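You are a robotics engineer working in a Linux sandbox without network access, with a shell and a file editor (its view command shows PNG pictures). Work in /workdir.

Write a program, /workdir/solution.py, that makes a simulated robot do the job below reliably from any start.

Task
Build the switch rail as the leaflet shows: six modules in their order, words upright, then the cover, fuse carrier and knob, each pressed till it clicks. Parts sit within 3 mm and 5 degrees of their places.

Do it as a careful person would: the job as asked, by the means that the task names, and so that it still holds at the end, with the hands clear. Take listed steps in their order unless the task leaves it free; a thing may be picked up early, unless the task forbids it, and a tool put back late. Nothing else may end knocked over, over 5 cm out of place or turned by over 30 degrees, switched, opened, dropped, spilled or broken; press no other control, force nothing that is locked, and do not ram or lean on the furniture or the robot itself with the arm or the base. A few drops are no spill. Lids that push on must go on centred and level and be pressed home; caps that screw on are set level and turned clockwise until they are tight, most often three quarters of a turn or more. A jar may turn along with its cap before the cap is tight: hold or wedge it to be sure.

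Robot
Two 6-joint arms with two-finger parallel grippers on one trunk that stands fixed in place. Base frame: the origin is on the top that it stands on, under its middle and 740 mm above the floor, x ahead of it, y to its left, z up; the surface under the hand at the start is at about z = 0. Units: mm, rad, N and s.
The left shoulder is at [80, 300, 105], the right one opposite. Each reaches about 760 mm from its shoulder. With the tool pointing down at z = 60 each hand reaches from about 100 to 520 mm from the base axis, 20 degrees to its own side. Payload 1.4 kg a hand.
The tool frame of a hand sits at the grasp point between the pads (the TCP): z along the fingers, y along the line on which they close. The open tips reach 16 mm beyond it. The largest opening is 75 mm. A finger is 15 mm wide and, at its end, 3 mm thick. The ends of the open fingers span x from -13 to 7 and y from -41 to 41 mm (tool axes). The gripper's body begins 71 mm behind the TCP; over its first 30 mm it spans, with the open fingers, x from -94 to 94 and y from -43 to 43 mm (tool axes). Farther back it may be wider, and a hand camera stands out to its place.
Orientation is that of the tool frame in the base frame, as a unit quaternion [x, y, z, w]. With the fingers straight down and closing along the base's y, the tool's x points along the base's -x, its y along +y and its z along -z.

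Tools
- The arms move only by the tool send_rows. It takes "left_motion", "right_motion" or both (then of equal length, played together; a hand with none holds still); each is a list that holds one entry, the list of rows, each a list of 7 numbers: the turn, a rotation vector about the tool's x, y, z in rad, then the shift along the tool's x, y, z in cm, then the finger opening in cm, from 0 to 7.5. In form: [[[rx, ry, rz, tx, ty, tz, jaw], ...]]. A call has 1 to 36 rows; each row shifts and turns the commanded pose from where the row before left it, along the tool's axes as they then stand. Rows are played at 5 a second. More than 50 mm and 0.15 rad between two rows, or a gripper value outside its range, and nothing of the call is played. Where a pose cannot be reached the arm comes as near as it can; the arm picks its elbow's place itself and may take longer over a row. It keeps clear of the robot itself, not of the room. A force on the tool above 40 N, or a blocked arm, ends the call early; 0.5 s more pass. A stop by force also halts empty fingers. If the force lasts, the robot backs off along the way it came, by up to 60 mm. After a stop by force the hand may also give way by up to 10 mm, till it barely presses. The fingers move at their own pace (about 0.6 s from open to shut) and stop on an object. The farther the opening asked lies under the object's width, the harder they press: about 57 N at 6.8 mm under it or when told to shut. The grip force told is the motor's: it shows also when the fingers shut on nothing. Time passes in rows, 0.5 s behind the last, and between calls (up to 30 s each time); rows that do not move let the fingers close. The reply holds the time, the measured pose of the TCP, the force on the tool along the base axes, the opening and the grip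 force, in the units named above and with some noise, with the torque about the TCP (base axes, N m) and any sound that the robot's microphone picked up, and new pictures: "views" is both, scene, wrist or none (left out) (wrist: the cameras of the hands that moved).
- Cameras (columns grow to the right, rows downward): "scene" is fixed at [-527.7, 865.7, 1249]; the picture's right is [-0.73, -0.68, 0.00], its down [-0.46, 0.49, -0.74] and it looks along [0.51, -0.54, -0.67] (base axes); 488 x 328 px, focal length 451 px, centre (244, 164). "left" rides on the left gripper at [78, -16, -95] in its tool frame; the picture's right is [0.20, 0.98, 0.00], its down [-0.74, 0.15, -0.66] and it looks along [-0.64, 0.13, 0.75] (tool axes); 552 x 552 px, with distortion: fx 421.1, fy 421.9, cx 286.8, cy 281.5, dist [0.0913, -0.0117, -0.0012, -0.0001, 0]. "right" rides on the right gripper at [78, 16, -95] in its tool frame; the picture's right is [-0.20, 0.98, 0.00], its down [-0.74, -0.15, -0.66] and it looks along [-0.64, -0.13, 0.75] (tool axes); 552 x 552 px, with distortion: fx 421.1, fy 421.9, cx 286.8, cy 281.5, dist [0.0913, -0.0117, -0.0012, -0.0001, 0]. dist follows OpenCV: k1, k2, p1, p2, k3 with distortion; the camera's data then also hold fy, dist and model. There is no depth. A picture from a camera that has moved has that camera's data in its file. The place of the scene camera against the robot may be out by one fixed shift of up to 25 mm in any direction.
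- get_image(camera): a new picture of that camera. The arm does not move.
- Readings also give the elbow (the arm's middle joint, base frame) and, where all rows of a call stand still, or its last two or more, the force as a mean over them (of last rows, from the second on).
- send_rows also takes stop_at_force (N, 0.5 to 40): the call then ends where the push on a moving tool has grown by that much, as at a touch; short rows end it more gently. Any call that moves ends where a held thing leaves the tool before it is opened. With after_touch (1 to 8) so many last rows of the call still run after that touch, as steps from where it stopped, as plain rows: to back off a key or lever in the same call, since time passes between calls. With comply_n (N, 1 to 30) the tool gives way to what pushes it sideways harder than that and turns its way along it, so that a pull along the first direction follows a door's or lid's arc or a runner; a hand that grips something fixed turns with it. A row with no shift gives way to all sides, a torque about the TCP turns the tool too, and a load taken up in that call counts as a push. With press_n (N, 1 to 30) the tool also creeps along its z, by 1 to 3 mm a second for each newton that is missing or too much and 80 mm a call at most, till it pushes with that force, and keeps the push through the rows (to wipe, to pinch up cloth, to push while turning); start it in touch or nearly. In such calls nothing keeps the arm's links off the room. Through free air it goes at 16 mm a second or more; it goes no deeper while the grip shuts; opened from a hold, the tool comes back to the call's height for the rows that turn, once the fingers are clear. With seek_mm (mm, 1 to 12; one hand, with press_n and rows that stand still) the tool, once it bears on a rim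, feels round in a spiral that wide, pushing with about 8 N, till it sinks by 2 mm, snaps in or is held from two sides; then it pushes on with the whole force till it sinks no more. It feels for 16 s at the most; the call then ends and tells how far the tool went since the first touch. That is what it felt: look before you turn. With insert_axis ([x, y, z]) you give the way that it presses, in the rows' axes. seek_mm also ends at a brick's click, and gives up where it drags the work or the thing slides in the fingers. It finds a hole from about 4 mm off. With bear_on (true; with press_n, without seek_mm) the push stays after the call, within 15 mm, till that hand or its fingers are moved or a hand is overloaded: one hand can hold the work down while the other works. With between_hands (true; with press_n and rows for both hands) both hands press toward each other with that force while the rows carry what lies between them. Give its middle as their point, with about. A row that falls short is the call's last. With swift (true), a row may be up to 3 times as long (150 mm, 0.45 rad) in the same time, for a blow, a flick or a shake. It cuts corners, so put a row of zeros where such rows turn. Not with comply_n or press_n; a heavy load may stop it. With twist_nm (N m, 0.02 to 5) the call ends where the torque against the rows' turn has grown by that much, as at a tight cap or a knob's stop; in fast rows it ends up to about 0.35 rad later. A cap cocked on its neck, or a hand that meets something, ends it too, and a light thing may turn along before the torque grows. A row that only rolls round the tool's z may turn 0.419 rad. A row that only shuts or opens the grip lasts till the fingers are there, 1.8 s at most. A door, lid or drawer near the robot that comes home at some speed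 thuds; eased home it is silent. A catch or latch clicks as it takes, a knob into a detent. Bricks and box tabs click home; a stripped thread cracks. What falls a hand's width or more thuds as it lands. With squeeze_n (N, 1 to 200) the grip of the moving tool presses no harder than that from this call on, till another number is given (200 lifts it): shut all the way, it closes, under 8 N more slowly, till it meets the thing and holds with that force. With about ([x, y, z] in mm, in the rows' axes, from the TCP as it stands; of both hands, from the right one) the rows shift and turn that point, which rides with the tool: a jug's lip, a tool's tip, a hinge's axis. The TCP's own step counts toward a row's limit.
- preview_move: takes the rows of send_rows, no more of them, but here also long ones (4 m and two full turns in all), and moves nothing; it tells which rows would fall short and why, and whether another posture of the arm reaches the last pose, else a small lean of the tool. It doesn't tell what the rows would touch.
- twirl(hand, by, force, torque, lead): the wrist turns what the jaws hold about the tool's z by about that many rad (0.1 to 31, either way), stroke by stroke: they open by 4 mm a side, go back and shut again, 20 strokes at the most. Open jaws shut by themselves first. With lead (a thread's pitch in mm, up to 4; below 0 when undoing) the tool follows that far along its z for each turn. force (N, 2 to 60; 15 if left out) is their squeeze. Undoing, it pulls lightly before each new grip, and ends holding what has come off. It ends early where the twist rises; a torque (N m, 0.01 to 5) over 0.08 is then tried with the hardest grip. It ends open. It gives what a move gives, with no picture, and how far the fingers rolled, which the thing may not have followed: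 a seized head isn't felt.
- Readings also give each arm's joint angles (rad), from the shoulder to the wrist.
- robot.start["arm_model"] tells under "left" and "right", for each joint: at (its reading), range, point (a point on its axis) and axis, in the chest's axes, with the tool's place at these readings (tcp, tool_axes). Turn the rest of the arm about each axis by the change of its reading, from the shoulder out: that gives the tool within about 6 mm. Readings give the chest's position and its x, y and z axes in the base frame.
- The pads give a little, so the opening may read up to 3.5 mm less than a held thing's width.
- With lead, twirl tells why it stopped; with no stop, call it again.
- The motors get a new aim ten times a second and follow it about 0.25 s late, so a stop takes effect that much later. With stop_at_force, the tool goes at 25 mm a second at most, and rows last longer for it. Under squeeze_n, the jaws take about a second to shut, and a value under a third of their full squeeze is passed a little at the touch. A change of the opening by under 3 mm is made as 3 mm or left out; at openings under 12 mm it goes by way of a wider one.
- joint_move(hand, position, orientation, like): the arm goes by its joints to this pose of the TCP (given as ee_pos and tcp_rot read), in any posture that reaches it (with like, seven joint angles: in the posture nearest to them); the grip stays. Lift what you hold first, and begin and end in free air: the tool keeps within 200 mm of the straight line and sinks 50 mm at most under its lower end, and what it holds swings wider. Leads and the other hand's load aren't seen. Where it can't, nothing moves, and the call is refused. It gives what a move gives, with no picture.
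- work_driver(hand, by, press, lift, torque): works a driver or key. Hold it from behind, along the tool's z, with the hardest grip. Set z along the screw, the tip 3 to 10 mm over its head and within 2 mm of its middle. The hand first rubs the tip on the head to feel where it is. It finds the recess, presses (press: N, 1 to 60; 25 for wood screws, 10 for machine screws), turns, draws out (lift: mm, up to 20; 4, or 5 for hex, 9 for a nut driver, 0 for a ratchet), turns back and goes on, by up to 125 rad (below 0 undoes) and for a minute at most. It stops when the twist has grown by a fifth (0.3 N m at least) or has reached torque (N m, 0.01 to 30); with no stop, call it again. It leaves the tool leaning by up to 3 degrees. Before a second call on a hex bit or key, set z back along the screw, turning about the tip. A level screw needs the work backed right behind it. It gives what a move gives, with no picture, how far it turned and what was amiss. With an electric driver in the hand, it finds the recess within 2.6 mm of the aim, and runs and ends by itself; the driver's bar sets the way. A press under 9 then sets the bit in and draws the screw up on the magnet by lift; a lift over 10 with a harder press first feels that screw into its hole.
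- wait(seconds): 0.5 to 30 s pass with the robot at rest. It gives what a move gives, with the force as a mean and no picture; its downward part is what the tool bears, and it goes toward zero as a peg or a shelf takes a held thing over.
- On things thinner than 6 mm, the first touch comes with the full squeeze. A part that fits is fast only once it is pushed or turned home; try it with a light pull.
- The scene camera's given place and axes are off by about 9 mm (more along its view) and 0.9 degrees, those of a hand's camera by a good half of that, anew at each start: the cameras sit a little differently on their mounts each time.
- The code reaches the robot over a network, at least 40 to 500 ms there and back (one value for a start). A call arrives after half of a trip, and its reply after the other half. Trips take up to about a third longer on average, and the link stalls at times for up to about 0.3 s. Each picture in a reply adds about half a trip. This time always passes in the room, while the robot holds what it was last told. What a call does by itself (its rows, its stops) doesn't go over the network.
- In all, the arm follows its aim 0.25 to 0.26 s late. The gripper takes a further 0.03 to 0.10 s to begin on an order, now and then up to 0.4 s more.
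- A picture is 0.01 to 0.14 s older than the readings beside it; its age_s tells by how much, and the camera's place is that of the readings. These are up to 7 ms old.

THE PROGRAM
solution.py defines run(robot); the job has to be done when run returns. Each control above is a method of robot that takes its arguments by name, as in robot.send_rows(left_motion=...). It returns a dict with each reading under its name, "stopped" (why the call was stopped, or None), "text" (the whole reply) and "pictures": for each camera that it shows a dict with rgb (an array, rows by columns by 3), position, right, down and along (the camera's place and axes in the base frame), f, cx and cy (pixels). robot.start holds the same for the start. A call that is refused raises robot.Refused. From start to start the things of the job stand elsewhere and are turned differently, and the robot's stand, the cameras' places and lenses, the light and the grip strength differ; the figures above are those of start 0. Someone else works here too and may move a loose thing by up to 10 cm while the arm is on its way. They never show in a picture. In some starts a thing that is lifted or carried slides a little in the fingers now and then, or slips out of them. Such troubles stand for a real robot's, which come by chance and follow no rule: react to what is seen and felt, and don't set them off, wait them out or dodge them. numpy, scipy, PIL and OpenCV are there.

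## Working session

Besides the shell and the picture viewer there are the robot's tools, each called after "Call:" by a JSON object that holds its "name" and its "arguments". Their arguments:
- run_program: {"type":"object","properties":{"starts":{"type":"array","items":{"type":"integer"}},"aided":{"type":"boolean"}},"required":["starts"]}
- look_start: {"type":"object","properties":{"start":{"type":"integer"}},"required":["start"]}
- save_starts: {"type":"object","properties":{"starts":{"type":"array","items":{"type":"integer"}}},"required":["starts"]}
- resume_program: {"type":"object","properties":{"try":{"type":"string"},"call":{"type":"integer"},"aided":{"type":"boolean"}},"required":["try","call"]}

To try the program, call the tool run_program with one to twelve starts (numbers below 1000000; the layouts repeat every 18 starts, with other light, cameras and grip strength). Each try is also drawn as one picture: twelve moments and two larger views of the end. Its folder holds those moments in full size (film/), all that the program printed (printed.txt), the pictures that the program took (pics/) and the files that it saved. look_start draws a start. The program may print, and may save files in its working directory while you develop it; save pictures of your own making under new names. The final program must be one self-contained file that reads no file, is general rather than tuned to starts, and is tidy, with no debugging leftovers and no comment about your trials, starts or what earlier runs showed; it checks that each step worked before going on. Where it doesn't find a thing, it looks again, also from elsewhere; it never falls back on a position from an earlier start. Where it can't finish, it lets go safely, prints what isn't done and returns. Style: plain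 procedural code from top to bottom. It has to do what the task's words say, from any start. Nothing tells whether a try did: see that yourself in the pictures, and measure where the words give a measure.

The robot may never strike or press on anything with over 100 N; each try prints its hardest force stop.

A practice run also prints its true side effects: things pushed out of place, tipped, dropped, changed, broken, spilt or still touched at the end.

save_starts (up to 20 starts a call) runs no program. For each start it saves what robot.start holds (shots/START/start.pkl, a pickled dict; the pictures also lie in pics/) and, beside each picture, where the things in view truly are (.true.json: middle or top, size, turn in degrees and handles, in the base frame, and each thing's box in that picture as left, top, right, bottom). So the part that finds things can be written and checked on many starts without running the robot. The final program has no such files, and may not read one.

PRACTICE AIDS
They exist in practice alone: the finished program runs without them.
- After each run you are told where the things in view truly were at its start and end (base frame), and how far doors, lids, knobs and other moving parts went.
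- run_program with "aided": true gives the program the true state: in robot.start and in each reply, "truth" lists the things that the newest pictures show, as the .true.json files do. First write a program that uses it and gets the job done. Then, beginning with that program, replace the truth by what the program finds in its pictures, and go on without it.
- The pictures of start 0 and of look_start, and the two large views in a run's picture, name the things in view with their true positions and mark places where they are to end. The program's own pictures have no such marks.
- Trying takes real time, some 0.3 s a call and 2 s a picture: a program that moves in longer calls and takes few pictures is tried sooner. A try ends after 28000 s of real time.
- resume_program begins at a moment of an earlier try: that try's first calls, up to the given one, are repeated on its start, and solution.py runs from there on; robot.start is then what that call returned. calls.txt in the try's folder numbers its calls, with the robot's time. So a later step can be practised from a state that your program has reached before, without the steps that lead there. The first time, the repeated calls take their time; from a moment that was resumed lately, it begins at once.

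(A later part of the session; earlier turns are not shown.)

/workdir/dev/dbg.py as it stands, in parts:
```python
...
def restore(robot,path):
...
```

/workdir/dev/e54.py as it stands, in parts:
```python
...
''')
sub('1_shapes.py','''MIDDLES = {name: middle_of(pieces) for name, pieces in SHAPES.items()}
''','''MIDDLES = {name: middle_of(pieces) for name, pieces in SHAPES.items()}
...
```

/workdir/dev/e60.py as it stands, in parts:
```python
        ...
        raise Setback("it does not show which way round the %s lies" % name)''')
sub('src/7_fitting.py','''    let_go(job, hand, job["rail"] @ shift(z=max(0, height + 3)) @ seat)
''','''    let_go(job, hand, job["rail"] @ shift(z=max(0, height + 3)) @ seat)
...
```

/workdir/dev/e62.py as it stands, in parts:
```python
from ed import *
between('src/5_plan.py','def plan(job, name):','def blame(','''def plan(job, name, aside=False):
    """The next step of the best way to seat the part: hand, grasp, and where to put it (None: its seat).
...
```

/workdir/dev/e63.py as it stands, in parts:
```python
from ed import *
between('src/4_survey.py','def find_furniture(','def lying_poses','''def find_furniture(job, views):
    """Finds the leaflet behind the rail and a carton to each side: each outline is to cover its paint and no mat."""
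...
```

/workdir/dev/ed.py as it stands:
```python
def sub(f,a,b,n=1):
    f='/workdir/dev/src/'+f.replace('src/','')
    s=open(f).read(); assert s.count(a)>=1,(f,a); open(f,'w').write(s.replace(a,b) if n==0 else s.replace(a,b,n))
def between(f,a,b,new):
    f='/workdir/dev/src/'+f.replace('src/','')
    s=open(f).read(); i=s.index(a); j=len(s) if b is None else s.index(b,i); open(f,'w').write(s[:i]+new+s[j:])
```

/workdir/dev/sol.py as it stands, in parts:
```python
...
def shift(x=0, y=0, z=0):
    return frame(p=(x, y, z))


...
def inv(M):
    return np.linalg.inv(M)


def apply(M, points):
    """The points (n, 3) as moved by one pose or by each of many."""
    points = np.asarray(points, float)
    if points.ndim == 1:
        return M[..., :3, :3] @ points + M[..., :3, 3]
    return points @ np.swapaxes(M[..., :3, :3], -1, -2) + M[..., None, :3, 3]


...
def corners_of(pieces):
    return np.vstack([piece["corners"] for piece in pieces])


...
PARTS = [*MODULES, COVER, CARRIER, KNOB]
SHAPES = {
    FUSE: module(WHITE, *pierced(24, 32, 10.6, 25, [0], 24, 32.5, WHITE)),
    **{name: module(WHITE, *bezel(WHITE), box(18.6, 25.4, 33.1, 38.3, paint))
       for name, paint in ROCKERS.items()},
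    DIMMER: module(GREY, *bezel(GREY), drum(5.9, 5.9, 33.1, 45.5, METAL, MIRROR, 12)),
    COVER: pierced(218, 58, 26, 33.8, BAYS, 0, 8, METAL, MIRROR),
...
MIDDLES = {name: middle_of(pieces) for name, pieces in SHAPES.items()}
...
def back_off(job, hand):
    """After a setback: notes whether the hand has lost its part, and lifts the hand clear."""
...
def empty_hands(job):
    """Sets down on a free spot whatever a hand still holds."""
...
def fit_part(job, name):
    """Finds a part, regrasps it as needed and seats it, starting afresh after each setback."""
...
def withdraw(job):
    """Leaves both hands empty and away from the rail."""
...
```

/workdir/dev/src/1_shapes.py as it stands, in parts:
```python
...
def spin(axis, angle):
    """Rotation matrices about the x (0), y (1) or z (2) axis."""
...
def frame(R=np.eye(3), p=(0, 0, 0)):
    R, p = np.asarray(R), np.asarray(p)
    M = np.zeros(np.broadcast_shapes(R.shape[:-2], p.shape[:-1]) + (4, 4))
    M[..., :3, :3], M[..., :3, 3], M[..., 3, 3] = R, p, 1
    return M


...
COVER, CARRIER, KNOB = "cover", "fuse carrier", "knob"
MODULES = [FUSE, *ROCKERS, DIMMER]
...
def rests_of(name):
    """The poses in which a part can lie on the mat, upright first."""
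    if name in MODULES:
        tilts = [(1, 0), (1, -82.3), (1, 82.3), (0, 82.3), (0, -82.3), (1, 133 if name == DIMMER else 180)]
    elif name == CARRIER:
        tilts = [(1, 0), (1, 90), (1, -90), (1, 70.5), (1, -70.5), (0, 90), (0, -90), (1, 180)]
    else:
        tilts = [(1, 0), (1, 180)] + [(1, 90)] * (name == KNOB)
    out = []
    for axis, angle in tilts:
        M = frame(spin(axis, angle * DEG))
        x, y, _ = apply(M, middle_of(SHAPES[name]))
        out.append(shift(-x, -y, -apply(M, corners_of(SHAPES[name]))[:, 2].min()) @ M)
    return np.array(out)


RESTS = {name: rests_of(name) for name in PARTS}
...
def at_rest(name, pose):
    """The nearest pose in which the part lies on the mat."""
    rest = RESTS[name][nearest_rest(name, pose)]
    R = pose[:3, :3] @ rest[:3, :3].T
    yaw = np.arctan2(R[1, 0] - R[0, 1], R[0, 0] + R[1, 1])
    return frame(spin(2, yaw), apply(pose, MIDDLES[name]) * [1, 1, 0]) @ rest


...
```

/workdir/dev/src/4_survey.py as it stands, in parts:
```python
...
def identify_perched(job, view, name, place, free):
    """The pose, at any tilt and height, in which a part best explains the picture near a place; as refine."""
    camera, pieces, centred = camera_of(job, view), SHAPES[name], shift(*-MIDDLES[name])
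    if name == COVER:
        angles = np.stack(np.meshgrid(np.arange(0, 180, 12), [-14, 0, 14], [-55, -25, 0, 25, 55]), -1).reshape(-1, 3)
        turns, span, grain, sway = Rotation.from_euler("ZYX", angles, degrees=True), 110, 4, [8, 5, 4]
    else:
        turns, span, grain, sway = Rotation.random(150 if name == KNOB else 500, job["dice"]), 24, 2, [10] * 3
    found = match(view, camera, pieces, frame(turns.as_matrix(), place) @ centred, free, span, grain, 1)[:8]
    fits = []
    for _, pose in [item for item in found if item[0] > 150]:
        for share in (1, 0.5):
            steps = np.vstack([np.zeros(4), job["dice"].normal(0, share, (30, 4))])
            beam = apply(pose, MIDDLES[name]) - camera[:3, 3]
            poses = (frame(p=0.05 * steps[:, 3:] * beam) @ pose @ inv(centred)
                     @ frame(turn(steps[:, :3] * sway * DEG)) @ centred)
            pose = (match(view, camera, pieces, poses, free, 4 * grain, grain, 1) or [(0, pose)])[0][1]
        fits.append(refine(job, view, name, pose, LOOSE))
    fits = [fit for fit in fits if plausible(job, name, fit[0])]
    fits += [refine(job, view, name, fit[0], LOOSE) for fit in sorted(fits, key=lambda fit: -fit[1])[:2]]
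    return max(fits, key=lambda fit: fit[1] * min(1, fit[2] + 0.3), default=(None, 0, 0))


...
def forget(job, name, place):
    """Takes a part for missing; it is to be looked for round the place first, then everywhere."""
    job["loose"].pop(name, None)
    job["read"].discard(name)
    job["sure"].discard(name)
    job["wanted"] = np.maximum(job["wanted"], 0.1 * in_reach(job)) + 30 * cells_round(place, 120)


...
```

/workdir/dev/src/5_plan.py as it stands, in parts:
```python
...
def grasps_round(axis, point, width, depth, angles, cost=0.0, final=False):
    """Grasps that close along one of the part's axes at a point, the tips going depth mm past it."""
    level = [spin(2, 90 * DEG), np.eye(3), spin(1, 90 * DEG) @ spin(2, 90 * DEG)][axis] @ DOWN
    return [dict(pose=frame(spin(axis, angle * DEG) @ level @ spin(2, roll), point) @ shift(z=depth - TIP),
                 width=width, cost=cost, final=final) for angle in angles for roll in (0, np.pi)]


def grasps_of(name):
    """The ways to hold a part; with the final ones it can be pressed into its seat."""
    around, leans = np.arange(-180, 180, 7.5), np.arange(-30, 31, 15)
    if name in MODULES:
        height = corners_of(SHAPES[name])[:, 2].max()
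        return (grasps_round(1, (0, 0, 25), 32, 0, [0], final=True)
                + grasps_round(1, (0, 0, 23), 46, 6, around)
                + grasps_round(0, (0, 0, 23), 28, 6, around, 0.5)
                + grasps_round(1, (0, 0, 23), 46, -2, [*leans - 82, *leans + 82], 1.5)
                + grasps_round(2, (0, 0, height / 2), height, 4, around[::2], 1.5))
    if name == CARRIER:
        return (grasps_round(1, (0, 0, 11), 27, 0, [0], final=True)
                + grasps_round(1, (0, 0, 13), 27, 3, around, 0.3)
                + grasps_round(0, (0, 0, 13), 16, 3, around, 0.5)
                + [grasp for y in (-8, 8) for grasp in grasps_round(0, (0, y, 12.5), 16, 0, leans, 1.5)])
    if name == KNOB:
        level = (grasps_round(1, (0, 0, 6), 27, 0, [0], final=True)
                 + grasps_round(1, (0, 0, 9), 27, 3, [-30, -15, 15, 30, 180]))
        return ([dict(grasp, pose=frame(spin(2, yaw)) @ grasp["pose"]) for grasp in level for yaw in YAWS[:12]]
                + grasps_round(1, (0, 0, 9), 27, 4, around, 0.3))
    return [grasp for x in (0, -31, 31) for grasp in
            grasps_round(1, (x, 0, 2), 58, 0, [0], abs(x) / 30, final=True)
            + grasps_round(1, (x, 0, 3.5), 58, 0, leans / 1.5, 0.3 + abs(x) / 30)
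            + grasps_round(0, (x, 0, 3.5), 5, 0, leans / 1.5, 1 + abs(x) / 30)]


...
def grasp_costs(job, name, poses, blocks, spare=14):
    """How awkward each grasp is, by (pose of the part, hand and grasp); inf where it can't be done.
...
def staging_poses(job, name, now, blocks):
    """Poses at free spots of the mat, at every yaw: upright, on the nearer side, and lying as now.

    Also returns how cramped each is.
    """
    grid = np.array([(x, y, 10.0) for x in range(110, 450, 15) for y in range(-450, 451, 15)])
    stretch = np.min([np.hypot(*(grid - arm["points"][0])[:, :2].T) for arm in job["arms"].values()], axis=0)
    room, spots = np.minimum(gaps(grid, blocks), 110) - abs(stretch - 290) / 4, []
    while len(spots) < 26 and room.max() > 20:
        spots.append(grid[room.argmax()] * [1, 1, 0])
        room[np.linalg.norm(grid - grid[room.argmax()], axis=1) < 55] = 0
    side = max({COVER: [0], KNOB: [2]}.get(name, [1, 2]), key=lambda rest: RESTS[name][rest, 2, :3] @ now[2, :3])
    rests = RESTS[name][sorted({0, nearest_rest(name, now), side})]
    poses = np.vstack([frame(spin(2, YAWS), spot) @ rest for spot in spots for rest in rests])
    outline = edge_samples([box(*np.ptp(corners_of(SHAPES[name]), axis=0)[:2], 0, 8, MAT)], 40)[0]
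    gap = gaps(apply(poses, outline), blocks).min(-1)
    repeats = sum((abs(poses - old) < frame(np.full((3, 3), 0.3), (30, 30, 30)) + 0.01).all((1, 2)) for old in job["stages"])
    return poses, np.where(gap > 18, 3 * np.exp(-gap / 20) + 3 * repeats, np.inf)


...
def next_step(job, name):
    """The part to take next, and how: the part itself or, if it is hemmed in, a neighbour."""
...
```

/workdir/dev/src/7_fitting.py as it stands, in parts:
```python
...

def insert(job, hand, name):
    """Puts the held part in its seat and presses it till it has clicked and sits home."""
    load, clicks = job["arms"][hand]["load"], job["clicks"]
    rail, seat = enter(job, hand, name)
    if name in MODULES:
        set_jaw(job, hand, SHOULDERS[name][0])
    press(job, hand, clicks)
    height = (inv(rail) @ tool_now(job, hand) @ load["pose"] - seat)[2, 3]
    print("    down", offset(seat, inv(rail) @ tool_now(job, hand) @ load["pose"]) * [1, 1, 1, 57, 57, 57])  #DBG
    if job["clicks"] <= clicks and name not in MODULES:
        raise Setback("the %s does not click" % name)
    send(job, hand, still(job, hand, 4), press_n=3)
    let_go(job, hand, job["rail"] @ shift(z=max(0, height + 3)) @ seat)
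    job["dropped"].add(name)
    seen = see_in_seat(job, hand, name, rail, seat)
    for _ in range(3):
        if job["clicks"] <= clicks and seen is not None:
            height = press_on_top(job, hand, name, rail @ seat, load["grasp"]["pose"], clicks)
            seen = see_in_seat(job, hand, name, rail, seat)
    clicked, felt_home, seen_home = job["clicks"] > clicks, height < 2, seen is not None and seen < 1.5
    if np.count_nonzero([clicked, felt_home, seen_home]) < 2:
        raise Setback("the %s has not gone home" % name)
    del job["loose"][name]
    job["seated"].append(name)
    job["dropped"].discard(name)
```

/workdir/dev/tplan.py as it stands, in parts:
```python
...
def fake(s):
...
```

```bash
cd /workdir/dev; cp -r src src_bak_ctx8; grep -l "cover does not click" ../runs/*/log.txt; grep -h -A3 "probe" ../runs/038*/log.txt | grep -c snap; cat tplan2.py | head -50; cat tplan.py | head -60; cat ed.py build.sh
```

```text
../runs/043_start80/log.txt
93
from tplan import *
import builtins; P=builtins.print
def seq(job,n):
    out=[]
    for k in range(7):
        M=job['loose'][n]
        if M[2,2]>.9 and n in S.ROCKERS: job['read'].add(n)
        try: _,h,g,tg=S.next_step(job,n); c=job['dbg1']
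        except S.Setback as e: out.append('FAIL'); break
        if tg is None: out.append('%s seat c%.1f'%(h[0],c)); break
        out.append('%s w%d >%.0f c%.1f T%.0f'%(h[0],g['width'],np.degrees(np.arccos(np.clip(tg[2,2],-1,1))),c,job['dbg'])); job['loose'][n]=S.at_rest(n,tg)
    return out
if __name__=='__main__':
  rng=np.random.default_rng(0)
  for n in (S.PARTS[1],S.FUSE,S.DIMMER,S.CARRIER,S.KNOB):
    for i,r in enumerate(S.RESTS[n]):
        if i==0 or (n!=S.KNOB and i in(2,4,6)) or (n in(S.FUSE,S.DIMMER) and i!=5): continue
        job=fake(3); job['loose']={n:S.frame(S.spin(2,rng.uniform(0,6.3)),(230,-220,0))@r}; t0=time.time()
        P(n[:6],i,' | '.join(seq(job,n)),'%.0fs'%(time.time()-t0))
from dbg import *
from builtins import print
import json,sys
def truepose(t,sgn=-1):
    R=S.spin(2,np.radians(t['yaw']))@S.spin(1,sgn*np.radians(t['tilt']))
    return S.frame(R,np.array(t['centre'])-R@[0,0,t['size'][2]/2])
def fake(s):
    st=pickle.load(open(f'/workdir/shots/{s}/start.pkl','rb'))
    class R: start=st
    job=S.new_job(R); job['floor']=35; job['furniture']=[]
    T={t['name']:t for c in ('scene','left','right') for t in json.load(open(f'/workdir/shots/{s}/pics/000_{c}.true.json'))['things']}
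    for n,t in T.items():
        if n in KIND:
            M=truepose(t); M[2,3]-=S.apply(M,S.corners_of(S.SHAPES[KIND[n]]))[:,2].min(); job['loose'][KIND[n]]=M
    c=np.array(T['rail housing carton']['centre'])
    job['rail']=S.frame(S.spin(2,-np.pi/2),(c[0]-215,c[1]-500,0))
    for n in ('rail housing carton','rail module carton'):
        t=T[n]; job['furniture'].append(('carton',S.frame(S.spin(2,np.radians(t['yaw'])),(*t['centre'][:2],0))))
    t=T['switch rail leaflet']; job['furniture'].append(('leaflet',S.frame(S.spin(2,np.radians(t['yaw'])),(*t['centre'][:2],0))@S.shift(0,-96.5,0)))
    return job
if __name__=='__main__':
  for s in map(int,sys.argv[1:]):
    job=fake(s); t0=time.time(); print('start',s,'missing',[n for n in S.PARTS if n not in job['loose']])
    for n in S.PARTS:
        if n not in job['loose']: continue
        out=[]
        for k in range(6):
            M=job['loose'][n]
            if M[2,2]>.9 and n in S.ROCKERS: job['read'].add(n)
            try: _,h,g,tg=S.next_step(job,n); c=job['dbg1']
            except S.Setback as e: out.append('FAIL '+str(e)+str(M[:2,3])); break
            G=M@g['pose']; tilt=lambda G:np.degrees(np.arccos(min(1,-G[2,2])))*np.sign(G[2,0])
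            if tg is None: out.append('%s seat c%.1f'%(h[0],c)); break
            out.append('%s w%d/%d %+.0f>%+.0f (%d,%d) c%.1f T%.1f'%(h[0],g['width'],g['opening'],tilt(G),tilt(tg@g['pose']),*tg[:2,3],c,job['dbg'])); job['loose'][n]=S.at_rest(n,tg)
        print('  %-6s'%n[:6],' | '.join(out))
        del job['loose'][n]; job['seated'].append(n)
    print('  time',time.time()-t0)
def sub(f,a,b,n=1):
    f='/workdir/dev/src/'+f.replace('src/','')
    s=open(f).read(); assert s.count(a)>=1,(f,a); open(f,'w').write(s.replace(a,b) if n==0 else s.replace(a,b,n))
def between(f,a,b,new):
    f='/workdir/dev/src/'+f.replace('src/','')
    s=open(f).read(); i=s.index(a); j=len(s) if b is None else s.index(b,i); open(f,'w').write(s[:i]+new+s[j:])
#!/bin/bash
# build.sh -> dev/sol.py (with debug lines) and dev/final.py (without)
cd /workdir/dev
for f in src/[0-9]*.py; do cat $f; echo; echo; done | python3 -c "
import sys,re
s=re.sub(r'\n{4,}','\n\n\n',sys.stdin.read()).rstrip()+'\n'
open('sol.py','w').write(s)
open('final.py','w').write(''.join(l for l in s.splitlines(True) if not l.rstrip().endswith('#DBG')))
"
python3 -c "import ast;ast.parse(open('/workdir/dev/sol.py').read());ast.parse(open('/workdir/dev/final.py').read())"
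```

```bash
cd /workdir/dev; cat > e1.py <<'E'
from ed import *
sub('1_shapes.py','''    else:
        tilts = [(1, 0), (1, 180)] + [(1, 90)] * (name == KNOB)
''','''    else:
        tilts = [(1, 0), (1, 180), (1 if name == KNOB else 0, 90)]
''')
sub('5_plan.py','''    return [grasp for x in (0, -31, 31) for grasp in
            grasps_round(1, (x, 0, 2), 58, 0, [0], abs(x) / 30, final=True)
            + grasps_round(1, (x, 0, 3.5), 58, 0, leans / 1.5, 0.3 + abs(x) / 30)
            + grasps_round(0, (x, 0, 3.5), 5, 0, leans / 1.5, 1 + abs(x) / 30)]
''','''    slanted = grasps_round(0, (0, 0, 4), 5, -2.5, around[abs(abs(abs(around) - 90) - 45) < 10], 1)
    return [grasp for x in (0, -31, 31) for grasp in
            grasps_round(1, (x, 0, 2), 58, 0, [0], abs(x) / 30, final=True)
            + grasps_round(1, (x, 0, 3.5), 58, 0, leans / 1.5, 0.3 + abs(x) / 30)
            + grasps_round(0, (x, 0, 3.5), 5, 0, leans / 1.5, 1 + abs(x) / 30)
            ] + [grasp for grasp in slanted if grasp["pose"][2, 0] * grasp["pose"][2, 2] > 0]
''')
sub('5_plan.py','''max({COVER: [0], KNOB: [2]}.get(name, [1, 2]),''','''max([2] if name in (COVER, KNOB) else [1, 2],''')
sub('4_survey.py','[-55, -25, 0, 25, 55])','[-55, -25, 0, 25, 55, 90])')
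sub('7_fitting.py','''def insert(job, hand, name):''','''def reverse_cover(job, hand):
    """Sets the cover down and notes that it lies upside down: its faces look alike, but only one way up clicks."""
    back_off(job, hand)
    empty_hands(job)
    if COVER in job["loose"]:
        job["loose"][COVER] = job["loose"][COVER] @ frame(spin(0, np.pi), (0, 0, 8))


def insert(job, hand, name):''')
sub('7_fitting.py','''    if job["clicks"] <= clicks and name not in MODULES:
        raise''','''    if job["clicks"] <= clicks and name not in MODULES:
        if name == COVER and height < 2:
            reverse_cover(job, hand)
        raise''')
E
python3 e1.py; ./build.sh; cat > t70.py <<'E'
from tplan2 import *
for s,yaw in ((3,0.3),(8,1.5),(11,2.5)):
    job=fake(s); n=S.COVER
    job['loose']={k:v for k,v in job['loose'].items() if k in (S.CARRIER,S.KNOB)}; job['seated']=list(S.MODULES)
    job['loose'][n]=S.frame(S.spin(2,yaw),(330,-300,0))@S.RESTS[n][1]; t0=time.time()
    for k in range(5):
        M=job['loose'][n]; _,h,g,tg=S.next_step(job,n); tilt=lambda G:np.degrees(np.arccos(min(1,-G[2,2])))*np.sign(G[2,0])
        if tg is None: P('  seat',h); break
        P('  ',h,g['width'],'%.0f > %.0f'%(tilt(M@g['pose']),tilt(tg@g['pose'])),tg[:2,3],tg[2,:3],job['dbg1'],job['dbg']); job['loose'][n]=S.at_rest(n,tg)
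    P(time.time()-t0)
E
python3 t70.py
```

```text
   right 5 -38 > 40 [ 333.04 -213.39] [ 0.    0.98 -0.21] 1.2639503520458306 21.16323473129677
   left 5 45 > -45 [425. 240.] [0. 0. 1.] 2.375566796389847 13.423112540849106
  seat left
39.80976891517639
   right 5 -38 > 40 [ 290.   -318.91] [ 0.    0.98 -0.21] 2.201701415352985 19.733918395671473
   right 5 38 > -40 [ 289.58 -315.72] [0.   0.21 0.98] 1.31203647297871 9.793905686309527
  seat right
68.15433406829834
   right 5 -45 > 45 [ 228.   -333.46] [0. 1. 0.] 6.17699761235194 22.759776938988892
   right 5 45 > -45 [ 290. -255.] [0. 0. 1.] 2.6621740546319543 13.20419553832976
  seat right
38.22809815406799
```

```bash
cd /workdir/dev; cat > e1.py <<'E'
from ed import *
between('5_plan.py','''    middle, upright = shift(*MIDDLES[name])''','''def spare_place''','''    middle = shift(*MIDDLES[name])
    steepest = np.where(poses[:, 2, 2] > 0.9, 1 if name == KNOB else 0.3, 0 if name == COVER else 1)
    tipped = np.array([poses @ middle @ frame(spin(axis, angle)) @ inv(middle) for axis, angle in leans])
    tipped[..., 2, 3] -= apply(tipped, corners_of(SHAPES[name]))[..., 2].min(-1)
    extras = [np.where(abs(angle) > steepest, np.inf, 15 * abs(angle)) for _, angle in leans]
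    return tipped, np.array([grasp_costs(job, name, some, blocks) + extra[:, None]
                             for some, extra in zip(tipped, extras)])


''')
E
python3 e1.py; ./build.sh; python3 t70.py; grep -n "checkpoint" ../runs/043_start80/log.txt | sed -n 8,14p
cat > ../solution.py <<'E'
import sys,os; sys.path.insert(0,'/workdir/dev')
from dbg import *
def run(robot):
    job=restore(robot,'043_start80/sb5')
    job['reply']=robot.send_rows(right_motion=[[[0,0,0,0,0,0,1.9]]*2])
    for a in job['arms'].values(): a['load']=None
    job['arms']['right']['jaw']=19
    S.forget(job,S.COVER,np.array([200,-160,0])); job['dropped'].add(S.COVER)
    for n in S.PARTS[6:]: S.fit_part(job,n)
    S.withdraw(job)
E
tail -22 dbg.py
```

```text
   right 5 -45 > 45 [ 333.   -213.46] [0. 1. 0.] 6.14336077787668 22.906145064293153
   left 5 45 > -45 [425. 240.] [0. 0. 1.] 2.375566796389847 13.423112540849106
  seat left
35.30385112762451
   right 5 -38 > 52 [ 288.96 -318.86] [0. 1. 0.] 2.201701415352985 23.9242684509333
   right 5 38 > -40 [ 289.58 -315.72] [0.   0.21 0.98] 1.6240469388013272 10.105916152132144
  seat right
59.65568780899048
   right 5 -45 > 45 [ 228.   -333.46] [0. 1. 0.] 6.17699761235194 22.759776938988892
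   right 5 45 > -45 [ 290. -255.] [0. 0. 1.] 2.6621740546319543 13.20419553832976
  seat right
38.24531006813049
195:checkpoint c4 t 973.5 cpu 178 wall 903
203:checkpoint sb4 t 1020.2 cpu 186 wall 940
232:checkpoint c5 t 1128.2 cpu 199 wall 1037
240:checkpoint sb5 t 1160.5 cpu 204 wall 1065
265:checkpoint sb6 t 1254.0 cpu 221 wall 1155
268:checkpoint sb7 t 1267.2 cpu 225 wall 1174
289:checkpoint sb8 t 1323.6 cpu 232 wall 1237
    if name=='survey': compare(job)
S.checkpoint=checkpoint
import builtins
def _log(*a,**k):
    with open('log.txt','a') as f: builtins.print(*a,**k,file=f)
    if a and isinstance(a[0],str) and a[0].startswith(('==','Giving','Not fit','All nine','FAIL')): builtins.print(*a,**k)
print=S.print=_log

def replay(run,n):
    """job, view, name, pose of a trace"""
    d=pickle.load(open('/workdir/runs/%s/tr/%03d.pkl'%(run,n),'rb')); job,view=d['job'],d['view']; job.setdefault('dropped',set())
    roots=16*np.sqrt(cv2.GaussianBlur(view['rgb'].astype(np.float32),(0,0),0.6)+4)
    tones=roots@np.float32([[1/3,-0.75,0.8],[1/3,1.5,0],[1/3,-0.75,-0.8]]); tones[...,1:]=cv2.GaussianBlur(tones[...,1:],(0,0),0.6)
    view['up']=d['camera'][2,:3]; view['tones']=tones; view['scores']=S.paint_scores(job['arms'][view['hand']],view['rgb'],view['free'])
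    return job,view,d['name'],d['pose'],d
def from_trace(robot,run,n):
    job,view,name,pose,d=replay(run,n); job['robot']=robot; job.setdefault('stages',[]); job.setdefault('dropped',set())
    if 'left_ee_pos' in robot.start: job['reply']=robot.start
    job['failures']={n:np.zeros(2*len(S.GRASPS[n])) for n in S.PARTS}
    full=pickle.load(open('/workdir/runs/%s/survey.pkl'%run,'rb'))
    for h,a in job['arms'].items(): a['view']=full['arms'][h]['view']
    return job,name,pose
```

Call:
{"name": "resume_program", "arguments": {"try": "043_start80", "call": 479}}

```text
start 80: the program ran to its end; ended at 1979 s after 321 calls; force stops 2, the hardest at 42 N; side effects: none; picture: runs/046_start80/film.png
truly, at the start (base frame, mm): white fuse module middle [464.0, -266.0, 17.0], turned 96.0 degrees; red oven module middle [192.0, -40.0, 14.0], turned 158.0 degrees; blue fridge module middle [137.0, 196.0, 14.0], turned 60.0 degrees; green washer module middle [390.0, -216.0, 14.0], turned 140.0 degrees; yellow hood module middle [419.0, 198.0, 14.0], turned 156.0 degrees; grey dimmer module middle [478.0, 35.0, 14.0], turned 133.0 degrees; switch rail cover middle [371.0, -17.0, 4.0], turned 91.0 degrees; black fuse carrier middle [141.0, -392.0, 10.0], turned -14.0 degrees; dimmer knob middle [239.0, 77.0, 9.0], turned -51.0 degrees; rail housing carton middle [515.0, 460.0, 30.0], turned -92.0 degrees; rail module carton middle [515.0, -540.0, 30.0], turned -88.0 degrees; switch rail leaflet middle [624.0, -40.0, 133.0], turned -90.0 degrees
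truly, at the end (base frame, mm): white fuse module middle [300.0, 38.0, 37.0], turned 90.0 degrees; red oven module middle [300.0, 7.0, 40.0], turned -90.0 degrees; blue fridge module middle [300.0, -25.0, 40.0], turned -90.0 degrees; green washer module middle [300.0, -56.0, 40.0], turned -90.0 degrees; yellow hood module middle [300.0, -87.0, 40.0], turned -90.0 degrees; grey dimmer module middle [300.0, -117.0, 43.0], turned 90.0 degrees; switch rail cover middle [300.0, -40.0, 48.0], turned -90.0 degrees; black fuse carrier middle [300.0, 38.0, 55.0], turned 90.0 degrees; dimmer knob middle [300.0, -117.0, 62.0], turned 55.0 degrees; rail housing carton middle [515.0, 460.0, 30.0], turned -92.0 degrees; rail module carton middle [515.0, -540.0, 30.0], turned -88.0 degrees
```

```bash
cd /workdir; cut -c1-170 runs/046_start80/log.txt | grep -v "steady\|probe\|slid\|rail rail" | head -100
```

```text
  1 t1180 l cover hunt sure=0.95 shown=1 at=[204.6 -160.5 11.5] up=[-0.0 -0.2 1.0]
  2 t1186 l cover stock sure=0.96 shown=1 moved=[0.6 -0.5 0.9 0.4 -0.8 -0.2]
PLAN cover right 58 72 tilt 13 [ 206.   -160.48] -> seat c1.0
  3 t1202 r cover track sure=0.97 shown=1 moved=[-2.8 3.2 -2.1 0.1 1.7 0.2]
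  4 t1204 r cover track sure=0.98 shown=1 moved=[0.5 -0.0 -0.3 0.2 -0.2 -0.2]
  5 t1209 r cover track sure=0.94 shown=0.93 moved=[-0.1 -0.4 0.3 0.1 -0.0 -0.1]
    closed 57.1 [ 0.45  0.72 -0.91 -0.05  0.07 -0.06]
  6 t1217 r cover load edges=0.83 e0=0.71 e1=0.83 paints=0.94 moved=[-1.4 -0.1 0.3 0.2 -0.1 -0.1] w=57.10
    pressed 20 [300.94 -40.71  59.13] [1.0, 2.8, 18.1]
    pressed 30 [299.92 -42.8   54.63] [1.1, 3.6, 27.9]
    t1237 None stopped in row 8 (right hand): the force on the tool passed its limit at 42 N (the readings are from after the [-0.8, 1.5, 14.6]
    pushed [301.06 -41.27  58.21] [-0.8, 1.5, 14.6]
    down [-0.78  0.85 -4.51  1.43  1.36  0.01]
    t1254 None stopped in row 3 (right hand): the force on the tool changed by as much as was asked; the commanded pose now l [-1.1, -0.6, -1.0]
    put [ 0.02 -0.17 -3.73  0.12 -0.08 -0.16] [-1.1, -0.6, -1.0]
Trying again: the cover does not click.
checkpoint sb1 t 1257.0 cpu 11 wall 86
PLAN cover right 5 19 tilt 38 [ 350.02 -300.17] -> (array([ 410., -300.]), np.float64(-1.0)) c15.7
 10 t1296 r cover track sure=0.93 shown=1 moved=[1.2 1.0 -2.6 -0.4 0.4 -0.4]
 11 t1298 r cover track sure=0.93 shown=1 moved=[0.2 -0.4 0.1 -0.0 -0.0 -0.0]
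 12 t1304 r cover track sure=0.90 shown=1 moved=[-0.4 0.7 -0.5 -0.1 -0.1 0.0]
    closed 4.4 [ 0.19  0.01 -0.6  -0.22  0.19  0.21]
    t1310 None stopped in row 5 (right hand): the held thing left the tool; the commanded pose is now the measured one [-0.8, -0.9, -0.7]
Trying again: the right hand did not get there (stopped in row 5 (right hand): the held thing left the tool; the commanded pose is now the measured one).
checkpoint sb2 t 1309.9 cpu 41 wall 147
    SLIP cover at [ 346.39 -272.21   87.31] after 6.3 s
 13 t1320 r cover hunt sure=0.94 shown=1 at=[340.2 -286.5 -0.2] up=[-0.0 0.0 1.0]
 14 t1325 r cover stock sure=0.93 shown=1 moved=[0.9 1.4 -4.5 -0.2 0.9 0.3]
PLAN cover right 58 72 tilt 0 [ 341.07 -285.05] -> seat c0.0
 15 t1333 r cover track sure=0.98 shown=1 moved=[0.8 0.2 -3.4 -0.2 0.5 0.1]
 16 t1337 r cover track sure=0.94 shown=0.97 moved=[0.3 0.3 -0.0 -0.0 -0.1 -0.0]
    closed 57.1 [-0.47  0.12 -0.45 -0.03 -0.09  0.16]
 17 t1345 r cover load edges=0.85 e0=0.85 e1=0.88 paints=0.97 moved=[-0.3 -0.1 -0.3 0.0 -0.0 -0.0] w=57.10
    pressed 20 [300.93 -41.12  59.01] [1.6, 3.9, 19.6]
    pressed 30 [300.01 -42.71  55.11] [0.8, 3.4, 29.7]
    t1371 None stopped in row 9 (right hand): the force on the tool passed its limit at 42 N (the readings are from after the [-0.5, 0.2, 14.7]
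    pushed [300.85 -41.28  57.9 ] [-0.5, 0.2, 14.7]
    down [-0.4   0.42 -4.22  1.26  1.24 -0.09]
    t1388 None stopped in row 3 (right hand): the force on the tool changed by as much as was asked; the commanded pose now l [0.6, -0.6, 1.5]
    put [-0.03  0.51 -4.63 -0.03 -0.54  0.23] [0.6, -0.6, 1.5]
Trying again: the cover does not click.
checkpoint sb3 t 1390.9 cpu 50 wall 236
PLAN cover right 5 19 tilt 38 [ 424.97 -239.49] -> (array([335., 225.]), np.float64(-1.0)) c1.3
 21 t1432 r cover track sure=0.93 shown=1 moved=[1.4 -2.0 -3.5 -0.1 0.3 -0.5]
 22 t1434 r cover track sure=0.93 shown=1 moved=[-0.1 -0.3 0.0 -0.1 0.0 -0.2]
 23 t1437 r cover track sure=0.90 shown=1 moved=[0.1 0.8 0.1 -0.0 -0.2 0.3]
    closed 4.4 [-0.9   0.24 -0.75 -0.16 -0.03  0.02]
 24 t1449 r cover load edges=0.80 e0=0.80 e1=0.87 paints=0.90 moved=[-0.2 -0.0 -0.2 0.0 -0.0 0.0] w=4.40
    t1455 None stopped in row 2 (right hand): the force on the tool changed by as much as was asked; the commanded pose now l [-1.1, -2.4, -0.5]
    put [-0.48  0.7   4.37  0.14  0.27  0.25] [-1.1, -2.4, -0.5]
 25 t1458 r cover track sure=0.95 shown=1 moved=[3.1 -2.2 3.4 1.1 0.3 -0.3]
PLAN cover left 5 19 tilt 45 [337.6  223.48] -> (array([333.  , 228.46]), np.float64(0.0)) c6.1
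 26 t1499 l cover track sure=0.90 shown=1 moved=[-2.0 -0.7 -3.6 0.1 0.1 0.4]
 27 t1501 l cover track sure=0.88 shown=1 moved=[0.3 0.0 -0.1 0.3 0.0 0.2]
 28 t1501 l knob stock sure=0.87 shown=1 moved=[2.1 11.6 -4.3 0.5 -0.1 0.0]
 29 t1506 l cover track sure=0.81 shown=1 moved=[0.6 -1.5 -0.2 -0.1 -0.0 0.4]
    closed 4.4 [-0.82  0.02  0.09 -0.1  -0.27  0.14]
 30 t1522 l cover load edges=0.77 e0=0.77 e1=0.67 paints=1.00 moved=[-0.5 0.0 -0.4 -0.0 -0.0 0.1] w=4.40
    put [ 1.34 -0.45 -6.68 -0.42 -0.2  -0.02] [-0.7, -0.3, 2.0]
 31 t1531 l cover track sure=0.85 shown=1 moved=[-1.0 -0.3 -6.0 0.3 0.4 0.2]
PLAN cover right 5 19 tilt 45 [333.3  227.67] -> (array([ 350., -300.]), np.float64(1.0)) c3.9
 32 t1547 r cover track sure=0.81 shown=1 moved=[1.3 -0.6 0.0 0.4 0.3 -0.2]
 33 t1550 r cover track sure=0.66 shown=1 moved=[-2.5 1.8 1.6 2.0 1.2 0.4]
    UNSETTLED [-0.61 -0.16 -1.85 -0.11 -0.08  0.31] [0.82 1.07 0.86 0.91 0.8  2.03] (array([0.82, 1.08, 0.86, 0.92, 0.81, 2.03]), np.float64(0.03320612956895852)) [-0.9, 
    closed 4.5 [-1.31 -0.7   1.37  0.22 -0.14 -0.22]
 34 t1567 r cover load edges=0.69 e0=0.39 e1=0.69 paints=0.96 moved=[-1.8 0.1 -1.0 -0.1 -2.4 -0.0] w=4.50
    t1572 None stopped in row 3 (right hand): the force on the tool changed by as much as was asked; the commanded pose now l [-0.8, 0.7, -0.1]
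    put [-0.83  0.33 -3.92  0.18  0.45 -0.18] [-0.8, 0.7, -0.1]
 35 t1575 r cover track sure=0.90 shown=1 moved=[-1.5 -3.9 -3.9 0.2 0.8 -0.8]
PLAN cover right 58 72 tilt 0 [ 347.68 -303.53] -> seat c0.0
 36 t1582 r cover track sure=0.96 shown=1 moved=[1.7 1.1 -4.0 0.0 0.4 0.5]
 37 t1583 r cover track sure=0.96 shown=1 moved=[0.1 0.2 0.0 -0.0 0.0 -0.0]
 38 t1587 r cover track sure=0.91 shown=0.97 moved=[-0.1 -0.8 -0.0 -0.2 -0.2 -0.1]
    closed 57.1 [-0.46 -0.77  0.19  0.16 -0.17 -0.13]
 39 t1596 r cover load edges=0.80 e0=0.80 e1=0.86 paints=0.95 moved=[-0.5 -0.1 -0.5 0.0 -0.0 -0.1] w=57.10
    t1611 snap  [2.0, 3.0, 19.6]
    pressed 20 [301.14 -40.42  58.72] [2.0, 3.0, 19.6]
    down [-1.26  0.26 -3.75  0.28  0.67  0.05]
 44 t1616 r cover seat edges=0.91 off=[-0.0 0.0 -0.8 -0.0 0.1 0.0]
PLAN fuse carrier right 27 41 tilt 30 [ 136.85 -393.82] -> (array([125., 105.]), np.float64(1.0)) c2.6
 45 t1627 r fuse c track sure=1.00 shown=1 moved=[0.8 0.6 2.0 0.1 0.1 -0.5]
 46 t1630 r fuse c track sure=0.80 shown=1 moved=[0.3 0.1 -0.5 -0.1 -0.1 0.3]
    closed 26.1 [-0.29  0.17  0.66  0.11  0.16 -0.6 ]
    t1642 None stopped in row 28 (right hand): the held thing left the tool; the commanded pose is now the measured one [-1.5, -1.9, -0.3]
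Trying again: the right hand did not get there (stopped in row 28 (right hand): the held thing left the tool; the commanded pose is now the measured one).
checkpoint sb4 t 1641.7 cpu 129 wall 498
    SLIP fuse carrier at [146.48  99.38  58.87] after 11.1 s
 47 t1649 r fuse c spot sure=0.97 shown=1 at=[146.6 98.7 8.0] label=fuse carrier
 48 t1656 r fuse c stock sure=0.93 shown=1 moved=[-0.7 3.3 0.4 0.3 -0.1 0.4]
PLAN fuse carrier left 27 41 tilt 8 [145.94 101.9 ] -> (array([275. , 200.5]), np.float64(0.0)) c0.4
 49 t1700 l fuse c track sure=0.95 shown=1 moved=[0.5 -7.1 -0.2 -0.0 0.3 -0.4]
 50 t1702 l fuse c track sure=0.97 shown=1 moved=[-0.4 -0.1 0.3 -0.2 0.4 -0.3]
 51 t1706 l fuse c track sure=0.83 shown=1 moved=[0.7 -0.4 0.0 0.2 0.5 -0.1]
    closed 26.0 [ 0.78  0.19 -0.84 -0.23 -0.07  0.24]
 52 t1718 l fuse c load edges=0.86 e0=0.86 e1=0.83 paints=0.97 moved=[0.0 0.1 -0.0 0.0 0.0 0.0] w=26.00
    t1724 None stopped in row 3 (left hand): the force on the tool changed by as much as was asked; the commanded pose now li [-0.9, 0.2, -0.2]
    put [-0.96 -1.06 -2.82 -0.28  0.35  0.11] [-0.9, 0.2, -0.2]
 53 t1727 l fuse c track sure=0.91 shown=1 moved=[-0.8 0.7 -2.4 -0.3 0.1 0.2]
PLAN fuse carrier left 27 41 tilt 38 [273.25 200.17] -> (array([275.99, 211.71]), np.float64(1.0)) c0.6
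 54 t1768 l fuse c track sure=0.99 shown=1 moved=[0.4 -0.8 -2.6 0.6 0.3 0.4]
```

```bash
cd /workdir/dev; awk 'length>120{print FILENAME":"FNR": "length}' final.py; python3 -m pyflakes final.py 2>&1 | head; python3 - <<'E'
import ast,re
s=open('final.py').read(); t=ast.parse(s)
names=[n.name for n in t.body if isinstance(n,(ast.FunctionDef,ast.ClassDef))]
for n in t.body:
    if isinstance(n,ast.Assign):
        for x in ast.walk(n.targets[0]):
            if isinstance(x,ast.Name): names.append(x.id)
for n in names:
    if len(re.findall(r'\b%s\b'%n,s))<2: print('unused',n)
print('no docstring:',[n.name for n in t.body if isinstance(n,ast.FunctionDef) and not ast.get_docstring(n)])
for n in t.body:
    if isinstance(n,ast.FunctionDef):
        st={x.id for x in ast.walk(n) if isinstance(x,ast.Name) and isinstance(x.ctx,ast.Store)}
        ld={x.id for x in ast.walk(n) if isinstance(x,ast.Name) and isinstance(x.ctx,ast.Load)}
        args={a.arg for a in n.args.args}
        u=(st|args)-ld-{'_'}
        if u: print(n.name,u)
print(len(s.splitlines()), len(s))
E
grep -n "lambda" final.py | grep -c "= lambda"
```

```text
final.py:127: 121
final.py:414: 122
final.py:1028: 122
final.py:1045: 123
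final.py:1085: 127
final.py:1134: 121
final.py:1159: 121
final.py:1496: 122
final.py:1537: 125
python3.13: No module named pyflakes
unused run
no docstring: ['turn', 'rotvec', 'frame', 'shift', 'inv', 'size', 'box', 'drum', 'moved', 'corners_of', 'middle_of', 'bezel', 'nearest_rest', 'read_pose', 'given_camera', 'angles_now', 'tool_now', 'width_now', 'rod', 'part_blocks', 'all_blocks', 'still', 'set_jaw', 'project', 'rays', 'disc', 'look', 'camera_of', 'rail_pieces', 'missing', 'cells_round', 'spot_cover', 'hover_over', 'fit_load', 'run']
2037 100521
10
```

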